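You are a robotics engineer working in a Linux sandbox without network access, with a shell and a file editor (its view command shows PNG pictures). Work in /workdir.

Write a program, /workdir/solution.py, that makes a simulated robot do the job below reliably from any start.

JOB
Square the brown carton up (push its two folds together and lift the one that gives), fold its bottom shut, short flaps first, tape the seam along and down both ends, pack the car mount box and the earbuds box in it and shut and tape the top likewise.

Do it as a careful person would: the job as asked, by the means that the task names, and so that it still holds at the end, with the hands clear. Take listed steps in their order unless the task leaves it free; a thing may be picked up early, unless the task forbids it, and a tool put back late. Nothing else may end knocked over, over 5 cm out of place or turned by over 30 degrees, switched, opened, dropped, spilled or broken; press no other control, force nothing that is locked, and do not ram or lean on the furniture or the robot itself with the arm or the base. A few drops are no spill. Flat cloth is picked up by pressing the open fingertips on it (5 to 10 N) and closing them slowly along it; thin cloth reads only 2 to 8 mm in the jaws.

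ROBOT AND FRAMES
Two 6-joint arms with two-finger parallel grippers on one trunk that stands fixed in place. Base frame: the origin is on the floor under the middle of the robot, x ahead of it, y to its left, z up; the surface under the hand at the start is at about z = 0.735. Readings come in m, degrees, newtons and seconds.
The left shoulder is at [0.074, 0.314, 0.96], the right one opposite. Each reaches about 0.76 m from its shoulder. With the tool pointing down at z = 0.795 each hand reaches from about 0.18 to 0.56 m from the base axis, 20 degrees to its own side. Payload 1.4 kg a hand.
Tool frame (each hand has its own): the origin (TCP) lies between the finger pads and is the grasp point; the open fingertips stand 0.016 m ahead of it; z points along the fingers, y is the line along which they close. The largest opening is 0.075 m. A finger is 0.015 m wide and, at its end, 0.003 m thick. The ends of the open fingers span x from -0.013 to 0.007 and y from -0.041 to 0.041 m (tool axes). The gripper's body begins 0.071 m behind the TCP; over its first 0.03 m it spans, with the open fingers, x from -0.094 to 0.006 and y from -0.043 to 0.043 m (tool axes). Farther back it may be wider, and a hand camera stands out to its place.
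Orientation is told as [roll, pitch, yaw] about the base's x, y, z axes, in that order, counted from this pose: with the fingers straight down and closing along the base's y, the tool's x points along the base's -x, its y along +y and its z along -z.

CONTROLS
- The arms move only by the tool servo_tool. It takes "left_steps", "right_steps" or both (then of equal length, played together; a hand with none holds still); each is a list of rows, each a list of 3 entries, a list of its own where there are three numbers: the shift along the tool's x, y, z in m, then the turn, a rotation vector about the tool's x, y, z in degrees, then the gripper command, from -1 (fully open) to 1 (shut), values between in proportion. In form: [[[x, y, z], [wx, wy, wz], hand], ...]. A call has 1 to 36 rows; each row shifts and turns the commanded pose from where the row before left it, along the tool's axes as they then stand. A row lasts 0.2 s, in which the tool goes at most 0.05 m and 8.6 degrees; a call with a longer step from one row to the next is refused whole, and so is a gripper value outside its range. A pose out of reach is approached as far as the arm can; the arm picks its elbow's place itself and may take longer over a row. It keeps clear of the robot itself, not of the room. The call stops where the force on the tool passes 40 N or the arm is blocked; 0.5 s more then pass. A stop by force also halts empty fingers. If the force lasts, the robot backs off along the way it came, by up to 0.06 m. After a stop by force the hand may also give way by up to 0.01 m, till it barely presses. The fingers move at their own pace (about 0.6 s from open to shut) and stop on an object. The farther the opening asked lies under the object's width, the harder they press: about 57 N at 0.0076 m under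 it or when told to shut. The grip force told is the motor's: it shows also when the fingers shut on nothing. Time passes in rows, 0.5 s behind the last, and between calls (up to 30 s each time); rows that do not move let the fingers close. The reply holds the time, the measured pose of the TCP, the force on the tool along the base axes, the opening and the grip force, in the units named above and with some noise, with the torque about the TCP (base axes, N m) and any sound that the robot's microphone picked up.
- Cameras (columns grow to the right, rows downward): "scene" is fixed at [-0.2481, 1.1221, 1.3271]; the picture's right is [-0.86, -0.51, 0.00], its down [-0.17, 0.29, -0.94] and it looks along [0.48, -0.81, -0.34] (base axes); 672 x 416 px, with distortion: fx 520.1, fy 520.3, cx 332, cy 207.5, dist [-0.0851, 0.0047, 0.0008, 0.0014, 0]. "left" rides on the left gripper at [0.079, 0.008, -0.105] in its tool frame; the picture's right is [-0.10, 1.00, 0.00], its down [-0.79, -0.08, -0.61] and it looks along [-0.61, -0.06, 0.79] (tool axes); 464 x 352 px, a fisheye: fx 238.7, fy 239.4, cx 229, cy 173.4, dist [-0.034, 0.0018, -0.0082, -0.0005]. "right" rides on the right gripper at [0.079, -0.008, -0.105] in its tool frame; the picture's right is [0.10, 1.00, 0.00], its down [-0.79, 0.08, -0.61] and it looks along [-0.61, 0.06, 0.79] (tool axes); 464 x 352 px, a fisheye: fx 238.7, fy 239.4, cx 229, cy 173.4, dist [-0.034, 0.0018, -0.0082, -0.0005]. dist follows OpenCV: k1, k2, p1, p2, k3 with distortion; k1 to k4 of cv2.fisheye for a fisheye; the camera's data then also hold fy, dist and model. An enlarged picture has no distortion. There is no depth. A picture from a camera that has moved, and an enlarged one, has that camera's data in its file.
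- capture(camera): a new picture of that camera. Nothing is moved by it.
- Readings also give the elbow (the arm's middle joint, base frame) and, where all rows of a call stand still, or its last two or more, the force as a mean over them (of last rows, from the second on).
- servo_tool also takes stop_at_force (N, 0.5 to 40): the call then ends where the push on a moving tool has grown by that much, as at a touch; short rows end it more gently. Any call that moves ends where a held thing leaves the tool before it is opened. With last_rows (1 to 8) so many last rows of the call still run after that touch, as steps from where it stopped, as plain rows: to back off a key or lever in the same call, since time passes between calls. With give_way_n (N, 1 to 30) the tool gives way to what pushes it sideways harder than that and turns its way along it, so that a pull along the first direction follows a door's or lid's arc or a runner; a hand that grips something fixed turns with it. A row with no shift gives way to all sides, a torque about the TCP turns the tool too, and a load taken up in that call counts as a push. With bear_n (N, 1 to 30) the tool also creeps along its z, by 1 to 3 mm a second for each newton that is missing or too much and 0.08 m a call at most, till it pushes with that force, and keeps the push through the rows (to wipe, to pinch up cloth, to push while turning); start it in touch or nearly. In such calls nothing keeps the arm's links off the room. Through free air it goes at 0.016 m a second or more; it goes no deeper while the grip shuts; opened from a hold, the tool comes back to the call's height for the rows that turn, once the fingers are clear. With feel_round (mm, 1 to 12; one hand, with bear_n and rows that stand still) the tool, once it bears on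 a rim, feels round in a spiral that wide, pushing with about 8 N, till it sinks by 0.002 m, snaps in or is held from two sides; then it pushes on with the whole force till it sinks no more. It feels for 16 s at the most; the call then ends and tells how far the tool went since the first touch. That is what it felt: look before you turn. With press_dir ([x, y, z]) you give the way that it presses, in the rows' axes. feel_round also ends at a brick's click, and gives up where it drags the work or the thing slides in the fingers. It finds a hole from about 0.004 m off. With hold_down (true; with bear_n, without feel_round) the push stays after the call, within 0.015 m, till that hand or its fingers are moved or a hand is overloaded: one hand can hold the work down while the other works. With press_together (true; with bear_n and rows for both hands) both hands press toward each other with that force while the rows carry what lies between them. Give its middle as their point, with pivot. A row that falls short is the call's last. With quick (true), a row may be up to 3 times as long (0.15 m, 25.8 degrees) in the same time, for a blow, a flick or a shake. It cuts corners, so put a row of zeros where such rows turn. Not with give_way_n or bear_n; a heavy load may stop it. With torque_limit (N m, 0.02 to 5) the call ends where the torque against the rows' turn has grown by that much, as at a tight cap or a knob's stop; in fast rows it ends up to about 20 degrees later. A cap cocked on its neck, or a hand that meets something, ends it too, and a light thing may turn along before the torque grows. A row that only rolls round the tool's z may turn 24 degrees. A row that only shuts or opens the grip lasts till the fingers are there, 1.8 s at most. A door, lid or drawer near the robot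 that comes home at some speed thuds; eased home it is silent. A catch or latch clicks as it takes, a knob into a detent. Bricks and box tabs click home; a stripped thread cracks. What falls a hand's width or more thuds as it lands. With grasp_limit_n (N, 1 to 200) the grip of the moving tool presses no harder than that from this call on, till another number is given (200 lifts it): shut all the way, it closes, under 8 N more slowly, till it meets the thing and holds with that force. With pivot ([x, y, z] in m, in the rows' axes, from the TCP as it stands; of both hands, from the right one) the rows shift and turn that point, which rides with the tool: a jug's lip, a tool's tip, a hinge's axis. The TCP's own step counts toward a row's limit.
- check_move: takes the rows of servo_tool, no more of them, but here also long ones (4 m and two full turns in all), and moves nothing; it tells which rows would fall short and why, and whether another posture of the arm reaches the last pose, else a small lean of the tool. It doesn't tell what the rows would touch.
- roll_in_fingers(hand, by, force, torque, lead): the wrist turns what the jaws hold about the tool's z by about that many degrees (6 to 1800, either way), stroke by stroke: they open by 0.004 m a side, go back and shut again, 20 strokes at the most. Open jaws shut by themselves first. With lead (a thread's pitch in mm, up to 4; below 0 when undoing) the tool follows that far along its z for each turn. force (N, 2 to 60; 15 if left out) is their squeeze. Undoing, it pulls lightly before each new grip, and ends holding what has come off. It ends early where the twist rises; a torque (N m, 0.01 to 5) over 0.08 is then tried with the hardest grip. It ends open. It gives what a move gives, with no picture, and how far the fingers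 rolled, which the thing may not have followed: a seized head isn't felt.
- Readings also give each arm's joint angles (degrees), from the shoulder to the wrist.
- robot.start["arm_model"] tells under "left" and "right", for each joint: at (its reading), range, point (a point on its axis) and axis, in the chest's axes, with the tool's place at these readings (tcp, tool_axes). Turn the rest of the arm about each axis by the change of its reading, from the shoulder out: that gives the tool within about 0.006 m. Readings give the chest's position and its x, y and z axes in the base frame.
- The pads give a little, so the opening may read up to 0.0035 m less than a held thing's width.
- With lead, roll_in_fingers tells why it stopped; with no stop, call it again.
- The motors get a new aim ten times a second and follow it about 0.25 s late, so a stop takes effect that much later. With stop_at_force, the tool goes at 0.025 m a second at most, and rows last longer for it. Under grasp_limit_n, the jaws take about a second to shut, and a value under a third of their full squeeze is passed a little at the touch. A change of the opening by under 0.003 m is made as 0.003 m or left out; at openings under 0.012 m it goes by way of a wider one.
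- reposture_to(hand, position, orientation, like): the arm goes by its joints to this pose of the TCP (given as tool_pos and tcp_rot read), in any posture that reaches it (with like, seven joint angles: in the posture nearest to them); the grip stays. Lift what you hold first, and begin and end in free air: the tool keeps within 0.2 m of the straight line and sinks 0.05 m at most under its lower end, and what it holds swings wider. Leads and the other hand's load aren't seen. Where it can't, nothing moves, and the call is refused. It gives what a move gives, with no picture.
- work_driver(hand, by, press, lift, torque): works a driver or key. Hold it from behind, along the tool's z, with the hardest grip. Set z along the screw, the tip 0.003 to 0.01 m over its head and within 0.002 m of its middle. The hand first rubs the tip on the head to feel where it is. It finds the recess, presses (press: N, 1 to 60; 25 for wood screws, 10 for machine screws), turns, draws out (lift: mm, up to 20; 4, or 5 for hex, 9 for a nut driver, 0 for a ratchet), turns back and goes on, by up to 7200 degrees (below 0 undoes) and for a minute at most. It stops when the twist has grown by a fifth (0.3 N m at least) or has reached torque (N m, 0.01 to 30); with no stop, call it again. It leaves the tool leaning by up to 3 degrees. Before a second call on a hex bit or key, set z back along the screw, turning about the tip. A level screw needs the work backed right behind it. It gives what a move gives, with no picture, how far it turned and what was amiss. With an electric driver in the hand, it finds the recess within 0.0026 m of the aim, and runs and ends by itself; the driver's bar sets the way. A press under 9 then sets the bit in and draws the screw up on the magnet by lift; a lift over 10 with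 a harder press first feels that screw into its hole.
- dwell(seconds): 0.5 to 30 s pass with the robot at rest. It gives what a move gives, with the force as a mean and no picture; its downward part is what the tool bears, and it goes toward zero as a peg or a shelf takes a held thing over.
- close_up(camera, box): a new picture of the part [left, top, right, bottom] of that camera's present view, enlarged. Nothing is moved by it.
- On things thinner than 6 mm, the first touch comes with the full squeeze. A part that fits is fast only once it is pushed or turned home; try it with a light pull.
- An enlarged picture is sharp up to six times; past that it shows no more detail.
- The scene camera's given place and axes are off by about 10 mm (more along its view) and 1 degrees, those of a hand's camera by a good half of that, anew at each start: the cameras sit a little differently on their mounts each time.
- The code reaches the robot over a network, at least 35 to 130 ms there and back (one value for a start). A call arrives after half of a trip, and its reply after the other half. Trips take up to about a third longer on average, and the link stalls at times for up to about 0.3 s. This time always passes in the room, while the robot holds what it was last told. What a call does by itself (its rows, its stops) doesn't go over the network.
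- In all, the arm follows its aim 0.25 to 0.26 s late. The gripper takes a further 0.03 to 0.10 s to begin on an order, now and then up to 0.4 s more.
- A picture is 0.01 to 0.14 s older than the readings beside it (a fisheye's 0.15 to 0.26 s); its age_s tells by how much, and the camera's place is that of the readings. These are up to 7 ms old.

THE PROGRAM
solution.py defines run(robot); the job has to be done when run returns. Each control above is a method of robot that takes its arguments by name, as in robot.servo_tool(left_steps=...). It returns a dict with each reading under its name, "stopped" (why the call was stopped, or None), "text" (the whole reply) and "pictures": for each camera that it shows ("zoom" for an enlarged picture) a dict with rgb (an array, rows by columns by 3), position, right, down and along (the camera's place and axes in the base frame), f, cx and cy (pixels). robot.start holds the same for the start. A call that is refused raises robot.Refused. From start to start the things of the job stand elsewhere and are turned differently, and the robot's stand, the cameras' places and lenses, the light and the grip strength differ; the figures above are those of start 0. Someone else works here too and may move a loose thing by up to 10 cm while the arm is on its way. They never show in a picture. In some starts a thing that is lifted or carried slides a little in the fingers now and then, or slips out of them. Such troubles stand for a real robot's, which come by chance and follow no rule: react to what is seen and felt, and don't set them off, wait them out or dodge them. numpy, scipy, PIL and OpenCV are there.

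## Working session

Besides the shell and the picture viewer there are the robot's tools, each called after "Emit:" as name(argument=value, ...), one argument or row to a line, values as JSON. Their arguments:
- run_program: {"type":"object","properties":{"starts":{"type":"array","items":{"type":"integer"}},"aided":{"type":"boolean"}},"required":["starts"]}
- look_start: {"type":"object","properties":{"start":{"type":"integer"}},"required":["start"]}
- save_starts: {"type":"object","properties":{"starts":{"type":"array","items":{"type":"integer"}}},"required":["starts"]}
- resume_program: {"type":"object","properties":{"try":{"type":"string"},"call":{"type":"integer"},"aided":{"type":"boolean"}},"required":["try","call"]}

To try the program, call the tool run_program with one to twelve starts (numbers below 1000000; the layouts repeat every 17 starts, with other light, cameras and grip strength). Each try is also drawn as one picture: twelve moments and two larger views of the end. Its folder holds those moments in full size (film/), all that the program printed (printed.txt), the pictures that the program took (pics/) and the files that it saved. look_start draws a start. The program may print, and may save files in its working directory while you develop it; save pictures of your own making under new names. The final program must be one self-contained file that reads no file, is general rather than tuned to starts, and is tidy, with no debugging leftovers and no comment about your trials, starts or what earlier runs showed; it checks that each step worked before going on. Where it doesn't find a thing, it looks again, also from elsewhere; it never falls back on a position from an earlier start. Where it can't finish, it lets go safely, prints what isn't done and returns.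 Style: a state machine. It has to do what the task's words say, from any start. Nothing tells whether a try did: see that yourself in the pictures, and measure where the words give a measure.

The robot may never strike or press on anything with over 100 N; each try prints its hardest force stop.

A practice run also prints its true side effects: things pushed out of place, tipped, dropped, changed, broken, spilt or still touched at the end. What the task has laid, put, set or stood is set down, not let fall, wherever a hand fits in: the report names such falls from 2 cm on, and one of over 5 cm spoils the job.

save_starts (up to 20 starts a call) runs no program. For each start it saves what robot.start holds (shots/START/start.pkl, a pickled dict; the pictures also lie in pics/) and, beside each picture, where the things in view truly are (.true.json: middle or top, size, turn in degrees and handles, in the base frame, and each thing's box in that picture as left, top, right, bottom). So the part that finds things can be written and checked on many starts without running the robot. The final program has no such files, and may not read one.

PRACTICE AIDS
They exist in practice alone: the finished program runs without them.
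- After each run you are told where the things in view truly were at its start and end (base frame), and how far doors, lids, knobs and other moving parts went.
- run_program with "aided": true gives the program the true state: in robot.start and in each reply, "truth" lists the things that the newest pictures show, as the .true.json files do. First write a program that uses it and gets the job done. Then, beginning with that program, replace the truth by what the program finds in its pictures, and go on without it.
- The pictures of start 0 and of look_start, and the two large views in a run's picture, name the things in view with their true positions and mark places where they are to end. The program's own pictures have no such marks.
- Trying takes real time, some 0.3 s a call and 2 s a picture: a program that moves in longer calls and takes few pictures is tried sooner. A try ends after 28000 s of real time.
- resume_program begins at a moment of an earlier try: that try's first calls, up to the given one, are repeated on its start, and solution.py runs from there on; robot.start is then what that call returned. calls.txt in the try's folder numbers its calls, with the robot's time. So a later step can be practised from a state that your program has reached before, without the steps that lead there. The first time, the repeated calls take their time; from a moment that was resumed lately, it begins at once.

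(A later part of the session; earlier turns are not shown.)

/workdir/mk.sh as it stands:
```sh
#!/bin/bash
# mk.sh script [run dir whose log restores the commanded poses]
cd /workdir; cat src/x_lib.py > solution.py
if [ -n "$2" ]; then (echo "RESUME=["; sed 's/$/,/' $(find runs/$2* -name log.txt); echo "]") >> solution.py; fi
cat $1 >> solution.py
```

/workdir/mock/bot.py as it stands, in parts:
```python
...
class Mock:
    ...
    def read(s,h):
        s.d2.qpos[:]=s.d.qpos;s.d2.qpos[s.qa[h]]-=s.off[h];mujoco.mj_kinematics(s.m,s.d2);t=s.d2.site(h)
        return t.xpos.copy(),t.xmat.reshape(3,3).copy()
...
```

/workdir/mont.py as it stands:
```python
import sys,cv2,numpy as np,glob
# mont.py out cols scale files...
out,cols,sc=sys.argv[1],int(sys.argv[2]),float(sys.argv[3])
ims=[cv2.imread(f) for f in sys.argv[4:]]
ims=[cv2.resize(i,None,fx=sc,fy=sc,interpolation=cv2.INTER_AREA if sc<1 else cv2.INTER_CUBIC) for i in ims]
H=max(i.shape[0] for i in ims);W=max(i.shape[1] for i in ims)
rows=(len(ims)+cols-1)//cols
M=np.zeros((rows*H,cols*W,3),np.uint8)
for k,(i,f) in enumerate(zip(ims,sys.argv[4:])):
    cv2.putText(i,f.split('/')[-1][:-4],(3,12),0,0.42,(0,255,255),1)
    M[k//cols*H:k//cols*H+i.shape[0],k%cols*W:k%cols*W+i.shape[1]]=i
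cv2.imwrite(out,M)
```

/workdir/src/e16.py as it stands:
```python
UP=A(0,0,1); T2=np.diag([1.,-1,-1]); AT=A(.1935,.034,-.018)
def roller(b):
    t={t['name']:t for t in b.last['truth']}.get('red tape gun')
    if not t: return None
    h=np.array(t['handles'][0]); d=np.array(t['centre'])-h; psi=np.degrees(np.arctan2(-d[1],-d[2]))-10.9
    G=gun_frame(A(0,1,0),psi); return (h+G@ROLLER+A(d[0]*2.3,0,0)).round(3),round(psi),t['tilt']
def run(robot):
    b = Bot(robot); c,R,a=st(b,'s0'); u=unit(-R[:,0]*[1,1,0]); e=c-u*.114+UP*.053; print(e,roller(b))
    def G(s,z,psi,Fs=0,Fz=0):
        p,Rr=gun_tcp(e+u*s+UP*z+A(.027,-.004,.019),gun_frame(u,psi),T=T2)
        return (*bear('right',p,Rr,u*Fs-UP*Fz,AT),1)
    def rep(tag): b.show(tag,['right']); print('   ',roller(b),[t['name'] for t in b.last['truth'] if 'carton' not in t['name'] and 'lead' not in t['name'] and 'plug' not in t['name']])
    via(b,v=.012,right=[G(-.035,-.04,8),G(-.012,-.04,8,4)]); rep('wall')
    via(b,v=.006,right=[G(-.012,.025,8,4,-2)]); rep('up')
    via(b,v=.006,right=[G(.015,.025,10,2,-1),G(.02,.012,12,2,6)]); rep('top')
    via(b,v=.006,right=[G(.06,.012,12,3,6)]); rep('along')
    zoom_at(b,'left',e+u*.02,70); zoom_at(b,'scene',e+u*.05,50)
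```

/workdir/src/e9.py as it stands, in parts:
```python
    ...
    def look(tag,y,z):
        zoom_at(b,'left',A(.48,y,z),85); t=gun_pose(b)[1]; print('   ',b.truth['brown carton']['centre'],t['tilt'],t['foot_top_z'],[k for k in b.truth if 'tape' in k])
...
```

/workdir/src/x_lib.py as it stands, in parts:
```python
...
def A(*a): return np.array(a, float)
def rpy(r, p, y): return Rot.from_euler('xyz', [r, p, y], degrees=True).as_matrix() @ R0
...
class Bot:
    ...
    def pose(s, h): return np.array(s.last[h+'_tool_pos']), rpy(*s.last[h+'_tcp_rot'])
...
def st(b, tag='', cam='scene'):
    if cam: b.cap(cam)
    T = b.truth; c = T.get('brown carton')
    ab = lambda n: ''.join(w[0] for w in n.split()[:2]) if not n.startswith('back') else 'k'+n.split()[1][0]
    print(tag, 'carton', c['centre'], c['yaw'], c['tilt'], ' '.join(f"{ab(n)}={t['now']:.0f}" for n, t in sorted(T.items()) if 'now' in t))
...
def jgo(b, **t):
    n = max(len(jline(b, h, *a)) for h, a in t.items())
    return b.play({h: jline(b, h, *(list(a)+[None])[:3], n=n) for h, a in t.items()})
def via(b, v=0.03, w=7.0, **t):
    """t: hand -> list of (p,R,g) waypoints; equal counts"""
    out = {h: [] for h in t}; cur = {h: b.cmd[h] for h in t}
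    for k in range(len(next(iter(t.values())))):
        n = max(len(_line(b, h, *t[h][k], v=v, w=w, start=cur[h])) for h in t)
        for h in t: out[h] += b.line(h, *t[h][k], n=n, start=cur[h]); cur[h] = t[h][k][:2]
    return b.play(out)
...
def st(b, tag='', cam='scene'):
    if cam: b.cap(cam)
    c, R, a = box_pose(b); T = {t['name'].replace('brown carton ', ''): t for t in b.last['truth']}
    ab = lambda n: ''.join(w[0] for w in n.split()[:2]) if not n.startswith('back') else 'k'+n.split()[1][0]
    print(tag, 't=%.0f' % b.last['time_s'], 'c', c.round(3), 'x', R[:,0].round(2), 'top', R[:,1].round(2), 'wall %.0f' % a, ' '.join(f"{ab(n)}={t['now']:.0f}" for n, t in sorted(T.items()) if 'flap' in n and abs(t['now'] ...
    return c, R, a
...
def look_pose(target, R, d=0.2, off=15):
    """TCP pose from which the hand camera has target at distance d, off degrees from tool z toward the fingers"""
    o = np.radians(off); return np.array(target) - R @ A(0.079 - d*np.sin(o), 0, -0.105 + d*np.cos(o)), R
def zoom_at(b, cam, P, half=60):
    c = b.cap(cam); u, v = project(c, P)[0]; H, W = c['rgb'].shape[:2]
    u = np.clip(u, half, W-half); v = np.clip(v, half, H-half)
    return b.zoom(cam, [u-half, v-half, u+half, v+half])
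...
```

Emit:
resume_program(
  try="028_start0",
  call=119,
  aided=true,
)

```text
start 0: the program ran to its end; ended at 234 s after 9 calls; force stops 0; side effects: carton back bottom is still touched; carton front bottom is still touched; tape gun is still touched; picture: runs/030_start0/film.png
truly, at the start (base frame, m): brown carton middle [0.435, -0.01, 0.743], turned -90.0 degrees; car mount box middle [0.335, 0.272, 0.765], turned -138.0 degrees; brown carton inside top [0.39, -0.01, 0.819], turned -90.0 degrees; earbuds box middle [0.555, 0.281, 0.757], turned 176.0 degrees; red tape gun middle [0.479, -0.436, 0.77], turned 10.0 degrees; brown carton right bottom flap middle [0.35, -0.196, 0.745], turned to -0.0 degrees (shut 90.0, open 0.0); brown carton back bottom flap middle [0.346, -0.16, 0.752], turned to 0.0 degrees (shut 90.0, open 0.0); short pink lead middle [0.519, 0.688, 0.737]; brown carton back wall middle [0.435, -0.16, 0.752], turned to 178.0 degrees (shut 90.0, open 0.0); short blue lead middle [0.519, 0.773, 0.737]; narrow pink plug middle [0.602, 0.669, 0.739], turned -90.0 degrees; brown carton back top flap middle [0.524, -0.16, 0.752], turned to 0.0 degrees (shut 90.0, open 0.0); wide pink plug middle [0.601, 0.709, 0.739], turned -90.0 degrees; short white lead middle [0.519, 0.858, 0.737]; narrow blue plug middle [0.602, 0.754, 0.739], turned -90.0 degrees; wide blue plug middle [0.601, 0.794, 0.739], turned -90.0 degrees
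truly, at the end (base frame, m): brown carton middle [0.36, 0.04, 0.867], turned -93.0 degrees; car mount box middle [0.335, 0.273, 0.765], turned -138.0 degrees; brown carton inside top [0.436, 0.036, 0.912], turned -93.0 degrees; earbuds box middle [0.555, 0.281, 0.757], turned 176.0 degrees; brown carton left bottom flap middle [0.439, 0.107, 0.909], turned to 98.0 degrees (shut 90.0, open 0.0); brown carton front bottom flap middle [0.398, 0.038, 0.919], turned to 88.8 degrees (shut 90.0, open 0.0); brown carton left wall middle [0.442, 0.144, 0.867], turned to 87.5 degrees (shut 90.0, open 0.0); brown carton back bottom flap middle [0.474, 0.028, 0.918], turned to 90.5 degrees (shut 90.0, open 0.0); red tape gun middle [0.447, -0.027, 1.078], turned -71.0 degrees; brown carton back wall middle [0.513, 0.025, 0.867], turned to 92.5 degrees (shut 90.0, open 0.0); brown carton left top flap middle [0.442, 0.144, 0.782], turned to -0.0 degrees (shut 90.0, open 0.0); brown carton front top flap middle [0.359, 0.04, 0.779], turned to -0.2 degrees (shut 90.0, open 0.0); packing board middle [0.485, -0.085, 0.738], turned -90.0 degrees
truly, parts that move: brown carton right bottom flap turns from 90 (shut) to 0 (open) degrees: -0 at the start, -0 to 96.6 on the way, 96.6 at the end; brown carton back bottom flap turns from 90 (shut) to 0 (open) degrees: 0 at the start, 0 to 90.5 on the way, 90.5 at the end; brown carton back wall turns from 90 (shut) to 0 (open) degrees: 178 at the start, 92.5 to 178 on the way, 92.5 at the end; brown carton back top flap turns from 90 (shut) to 0 (open) degrees: 0 at the start, 0 to 0 on the way, 0 at the end; brown carton left bottom flap turns from 90 (shut) to 0 (open) degrees: 98.1 at the start, 98 to 98.1 on the way, 98 at the end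; brown carton front bottom flap turns from 90 (shut) to 0 (open) degrees: 88.3 at the start, 88.3 to 90.3 on the way, 88.8 at the end; brown carton left wall turns from 90 (shut) to 0 (open) degrees: 87.5 at the start, 87.5 to 87.5 on the way, 87.5 at the end; brown carton left top flap turns from 90 (shut) to 0 (open) degrees: -0 at the start, -0 to -0 on the way, -0 at the end
s0 t=221 c [0.436 0.032 0.867] x [-0.05 -1.   -0.  ] top [-0.  0. -1.] wall 88 kb=90 fb=88 lb=98 rb=97
[ 0.4295 -0.0814  0.9202] (array([ 0.416, -0.144,  0.898]), 11, 89)
wall t=223.5 r p=[0.4535, -0.0982, 1.0651] r=[-68.7, -80.3, 66.2] F=[-1.9, -6.6, -4.6] o=0.0218 d=[ -1.1 -16.4 -48.3] q=[43, -2, 0, 129, -32, 136, -5] 
    (array([ 0.432, -0.09 ,  0.882]), 8, 91) ['car mount box', 'earbuds box', 'red tape gun', 'packing board']
up t=226.9 r p=[0.4599, -0.079, 1.1486] r=[-94.2, -86.4, 93.3] F=[-0.5, -0.2, -5.9] o=0.0218 d=[  6.4   3.8 -43.2] q=[44, -4, 0, 115, -21, 135, -4] 
    (array([ 0.451, -0.05 ,  0.968]), 2, 94) ['car mount box', 'earbuds box', 'red tape gun', 'packing board']
top t=230.7 r p=[0.4613, -0.0462, 1.1323] r=[-84.3, -79.4, 82.2] F=[-0.1, -1.7, 3.1] o=0.0218 d=[ 5.   1.7 17.6] q=[49, 3, 0, 110, -22, 141, -9] 
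    (array([ 0.444, -0.04 ,  0.943]), 8, 92) ['car mount box', 'earbuds box', 'red tape gun', 'packing board']
along t=233.0 r p=[0.4662, -0.0022, 1.1333] r=[-87.1, -80.7, 85.7] F=[-0.1, -3.1, 0.0] o=0.0218 d=[ 8.  -1.  14.3] q=[52, 11, 0, 102, -22, 144, -9] 
    (array([0.451, 0.011, 0.943]), 6, 93) ['car mount box', 'earbuds box', 'red tape gun', 'packing board']
```

```bash
cd /workdir; python3 mont.py v/a.png 2 1.0 $(ls runs/030_start0/pics/*zoom.png)
```

```text
(no output)
```

View /workdir/v/a.png

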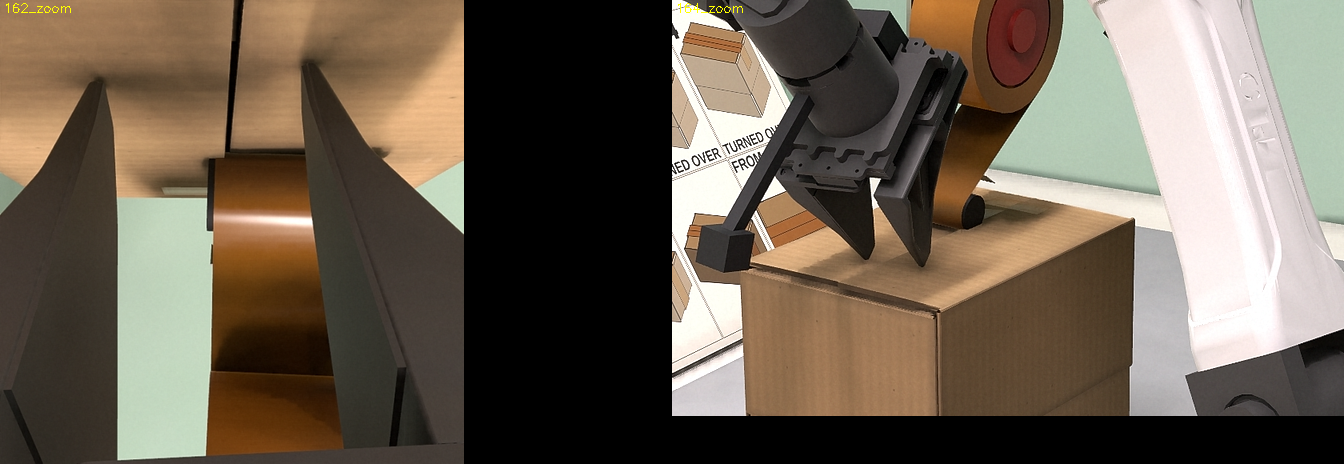

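```bash
cd /workdir
python3 - <<'E'
s=open('src/e16.py').read()
i=s.index("    via(b,v=.012,right=[G(-.035")
s=s[:i]+"""    def look(tag): rep(tag); st(b,'   ',None); zoom_at(b,'left',e+u*.07,75)
    p,Rr=b.pose('left'); via(b,v=.012,left=[(p+A(0,.02,.06),Rr,-1)])
    jgo(b,left=(*look_pose(e+u*.07,rpy(0,-48,-75),.33,8),-1)); look('left off')
    via(b,v=.006,right=[G(.11,.012,12,3,8)]); look('along')
    via(b,v=.006,w=4,right=[G(.11,.012,-20,0,6)]); look('lean-20')
    via(b,v=.006,w=4,right=[G(.11,.016,-38,0,6)]); look('lean-38')
    via(b,v=.006,w=4,right=[G(.13,.016,-38,3,6)]); look('drag')
    via(b,v=.006,w=4,right=[G(.13,.07,-20,0,0)]); look('lift')
"""
s=s.replace("A(.027,-.004,.019)","A(.014,-.004,.019)")
open('src/e17.py','w').write(s)
E
./mk.sh src/e17.py 030
```

```text
(no output)
```

Emit:
resume_program(
  try="030_start0",
  call=128,
  aided=true,
)

```text
start 0: the program ran to its end; ended at 258 s after 20 calls; force stops 0; side effects: tape gun is still touched; picture: runs/031_start0/film.png
truly, at the start (base frame, m): brown carton middle [0.435, -0.01, 0.743], turned -90.0 degrees; car mount box middle [0.335, 0.272, 0.765], turned -138.0 degrees; brown carton inside top [0.39, -0.01, 0.819], turned -90.0 degrees; earbuds box middle [0.555, 0.281, 0.757], turned 176.0 degrees; red tape gun middle [0.479, -0.436, 0.77], turned 10.0 degrees; brown carton right bottom flap middle [0.35, -0.196, 0.745], turned to -0.0 degrees (shut 90.0, open 0.0); brown carton back bottom flap middle [0.346, -0.16, 0.752], turned to 0.0 degrees (shut 90.0, open 0.0); short pink lead middle [0.519, 0.688, 0.737]; brown carton back wall middle [0.435, -0.16, 0.752], turned to 178.0 degrees (shut 90.0, open 0.0); short blue lead middle [0.519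, 0.773, 0.737]; narrow pink plug middle [0.602, 0.669, 0.739], turned -90.0 degrees; brown carton back top flap middle [0.524, -0.16, 0.752], turned to 0.0 degrees (shut 90.0, open 0.0); wide pink plug middle [0.601, 0.709, 0.739], turned -90.0 degrees; short white lead middle [0.519, 0.858, 0.737]; narrow blue plug middle [0.602, 0.754, 0.739], turned -90.0 degrees; wide blue plug middle [0.601, 0.794, 0.739], turned -90.0 degrees
truly, at the end (base frame, m): brown carton middle [0.36, 0.04, 0.867], turned -93.0 degrees; car mount box middle [0.335, 0.273, 0.765], turned -138.0 degrees; brown carton inside top [0.437, 0.036, 0.912], turned -93.0 degrees; earbuds box middle [0.555, 0.281, 0.757], turned 176.0 degrees; red tape gun middle [0.422, -0.045, 1.087], turned 93.0 degrees; brown carton left bottom flap middle [0.439, 0.107, 0.909], turned to 98.0 degrees (shut 90.0, open 0.0); brown carton front bottom flap middle [0.399, 0.038, 0.918], turned to 90.5 degrees (shut 90.0, open 0.0); brown carton back bottom flap middle [0.475, 0.028, 0.918], turned to 90.4 degrees (shut 90.0, open 0.0); brown carton left wall middle [0.443, 0.144, 0.867], turned to 87.5 degrees (shut 90.0, open 0.0); brown carton back wall middle [0.513, 0.026, 0.867], turned to 92.5 degrees (shut 90.0, open 0.0); brown carton left top flap middle [0.443, 0.144, 0.783], turned to -0.0 degrees (shut 90.0, open 0.0); brown carton front top flap middle [0.362, 0.04, 0.779], turned to 2.4 degrees (shut 90.0, open 0.0); packing board middle [0.485, -0.085, 0.738], turned -90.0 degrees
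truly, parts that move: brown carton right bottom flap turns from 90 (shut) to 0 (open) degrees: -0 at the start, -0 to 96.6 on the way, 96.5 at the end; brown carton back bottom flap turns from 90 (shut) to 0 (open) degrees: 0 at the start, 0 to 90.5 on the way, 90.4 at the end; brown carton back wall turns from 90 (shut) to 0 (open) degrees: 178 at the start, 92.5 to 178 on the way, 92.5 at the end; brown carton back top flap turns from 90 (shut) to 0 (open) degrees: 0 at the start, 0 to 0 on the way, 0 at the end; brown carton left bottom flap turns from 90 (shut) to 0 (open) degrees: 98.1 at the start, 98 to 98.1 on the way, 98 at the end; brown carton front bottom flap turns from 90 (shut) to 0 (open) degrees: 88.3 at the start, 88.3 to 90.5 on the way, 90.5 at the end; brown carton left wall turns from 90 (shut) to 0 (open) degrees: 87.5 at the start, 87.5 to 87.5 on the way, 87.5 at the end; brown carton left top flap turns from 90 (shut) to 0 (open) degrees: -0 at the start, -0 to -0 on the way, -0 at the end
s0 t=234 c [0.436 0.032 0.867] x [-0.05 -1.   -0.  ] top [-0.  0. -1.] wall 88 kb=90 fb=89 lb=98 rb=97
[ 0.4301 -0.0814  0.9202] (array([0.45 , 0.007, 0.943]), 8, 93)
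left off t=236.8 r p=[0.4645, -0.0004, 1.1269] r=[-84.1, -80.1, 83.2] F=[-1.9, -3.5, 1.7] o=0.0218 d=[-0.7  1.2 -0.2] q=[52, 11, 0, 103, -22, 143, -8] 
    (array([0.448, 0.01 , 0.943]), 7, 93) ['car mount box', 'earbuds box', 'red tape gun', 'packing board']
    t=237 c [0.441 0.032 0.867] x [-0.05 -1.   -0.  ] top [-0.  0. -1.] wall 88 kb=90 fb=90 ft=1 lb=98 rb=97
along t=239.7 r p=[0.4549, 0.0351, 1.1284] r=[-82.0, -80.0, 79.1] F=[0.7, -7.4, 3.7] o=0.0218 d=[  6.9 -14.   21.4] q=[57, 17, 0, 95, -19, 150, -8] 
    (array([0.436, 0.046, 0.943]), 7, 92) ['car mount box', 'earbuds box', 'red tape gun', 'packing board']
    t=240 c [0.438 0.032 0.867] x [-0.05 -1.   -0.  ] top [-0.  0. -1.] wall 88 kb=90 fb=90 ft=3 lb=98 rb=96
lean-20 t=245.7 r p=[0.4437, -0.0645, 1.0976] r=[79.3, -72.4, -82.2] F=[0.7, 1.4, 1.6] o=0.0218 d=[ 5.5 18.  34. ] q=[46, -4, 0, 124, -24, 139, 21] 
    (array([0.424, 0.039, 0.942]), -20, 90) ['car mount box', 'earbuds box', 'red tape gun', 'packing board']
    t=246 c [0.437 0.033 0.867] x [-0.05 -1.   -0.  ] top [ 0.  0. -1.] wall 88 kb=90 fb=90 ft=3 lb=98 rb=96
lean-38 t=248.9 r p=[0.4376, -0.117, 1.0594] r=[81.7, -55.9, -86.2] F=[-0.3, 1.8, 3.1] o=0.0218 d=[ 6.5 15.8 40.5] q=[38, -12, 0, 139, -31, 131, 38] 
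    (array([0.422, 0.029, 0.941]), -36, 89) ['car mount box', 'earbuds box', 'red tape gun', 'packing board']
    t=249 c [0.437 0.032 0.867] x [-0.05 -1.   -0.  ] top [-0.  0. -1.] wall 88 kb=90 fb=90 ft=3 lb=98 rb=96
drag t=251.2 r p=[0.4353, -0.0903, 1.056] r=[82.0, -54.3, -84.2] F=[0.1, -1.6, 3.8] o=0.0218 d=[ 3.   7.1 27.8] q=[41, -8, 0, 138, -33, 132, 40] 
    (array([0.418, 0.057, 0.941]), -38, 89) ['car mount box', 'earbuds box', 'red tape gun', 'packing board']
    t=251 c [0.437 0.033 0.867] x [-0.05 -1.   -0.  ] top [-0.  0. -1.] wall 88 kb=90 fb=90 ft=3 lb=98 rb=96
lift t=257.5 r p=[0.4439, -0.0498, 1.1389] r=[67.6, -74.9, -70.7] F=[-1.7, -3.7, -7.0] o=0.0218 d=[ -1.9   3.7 -40.5] q=[48, -3, 0, 110, -8, 140, 21] 
    (array([0.418, 0.041, 0.976]), -16, 88) ['car mount box', 'earbuds box', 'red tape gun', 'packing board']
    t=258 c [0.437 0.033 0.867] x [-0.05 -1.   -0.  ] top [-0.  0. -1.] wall 88 kb=90 fb=90 ft=2 lb=98 rb=96
```

```bash
cd /workdir; python3 mont.py v/a.png 3 1.0 $(ls runs/031_start0/pics/*zoom.png | tail -6); cat runs/031_start0/calls.txt | tail -20 | tr '\n' ';'
```

```text
129 233.8 s capture;130 235.6 s servo_tool;131 236.8 s servo_tool;132 237.0 s capture;133 237.1 s close_up;134 239.7 s servo_tool;135 239.9 s capture;136 240.0 s close_up;137 245.7 s servo_tool;138 245.8 s capture;139 245.9 s close_up;140 248.9 s servo_tool;141 249.1 s capture;142 249.2 s close_up;143 251.2 s servo_tool;144 251.3 s capture;145 251.5 s close_up;146 257.5 s servo_tool;147 257.7 s capture;148 257.8 s close_up;
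```

View /workdir/v/a.png

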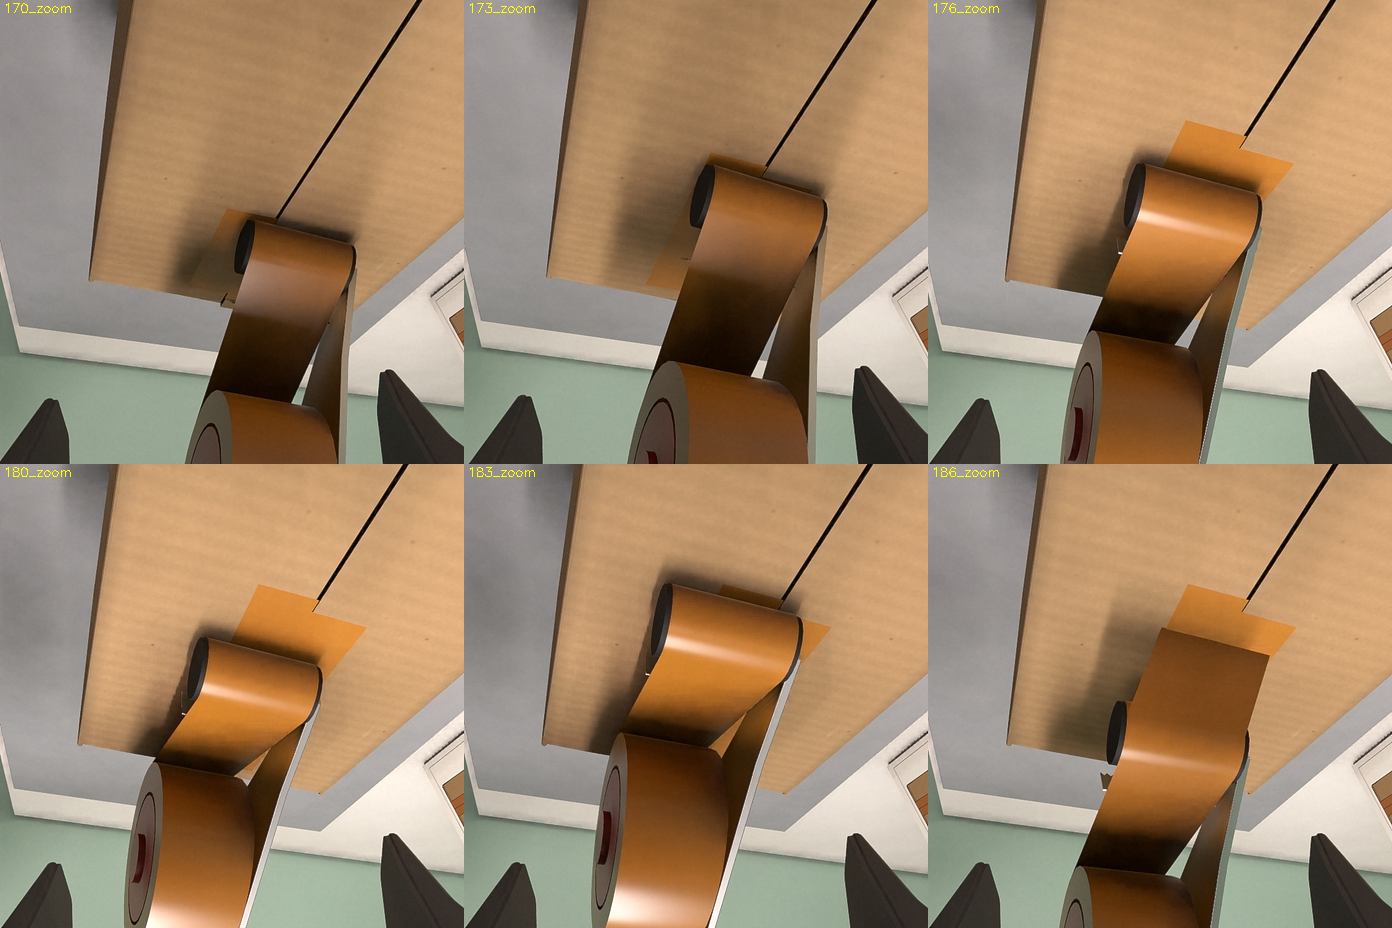

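```bash
cd /workdir; cat mk.sh; ls; ls src runs
```

```text
#!/bin/bash
# mk.sh script [run dir whose log restores the commanded poses]
cd /workdir; cat src/x_lib.py > solution.py
if [ -n "$2" ]; then (echo "RESUME=["; sed 's/$/,/' $(find runs/$2* -name log.txt); echo "]") >> solution.py; fi
cat $1 >> solution.py
mk.sh
mock
mont.py
pics
runs
shots
solution.py
src
start0
v
runs:
002_start13
003_start0
004_start15
004_start16
005_start0
006_start0
007_start0
008_start0
009_start0
010_start0
011_start0
012_start0
013_start0
014_start0
015_start0
016_start0
017_start0
018_start0
019_start0
020_start0
021_start0
022_start0
023_start0
024_start0
025_start0
026_start0
027_start0
028_start0
029_start0
030_start0
031_start0

src:
e1.py
e10.py
e11.py
e12.py
e13.py
e14.py
e15.py
e16.py
e17.py
e2.py
e3.py
e4.py
e5.py
e6.py
e7.py
e8.py
e9.py
s2.py
s3.py
s4.py
s5.py
search.py
x_lib.py
```

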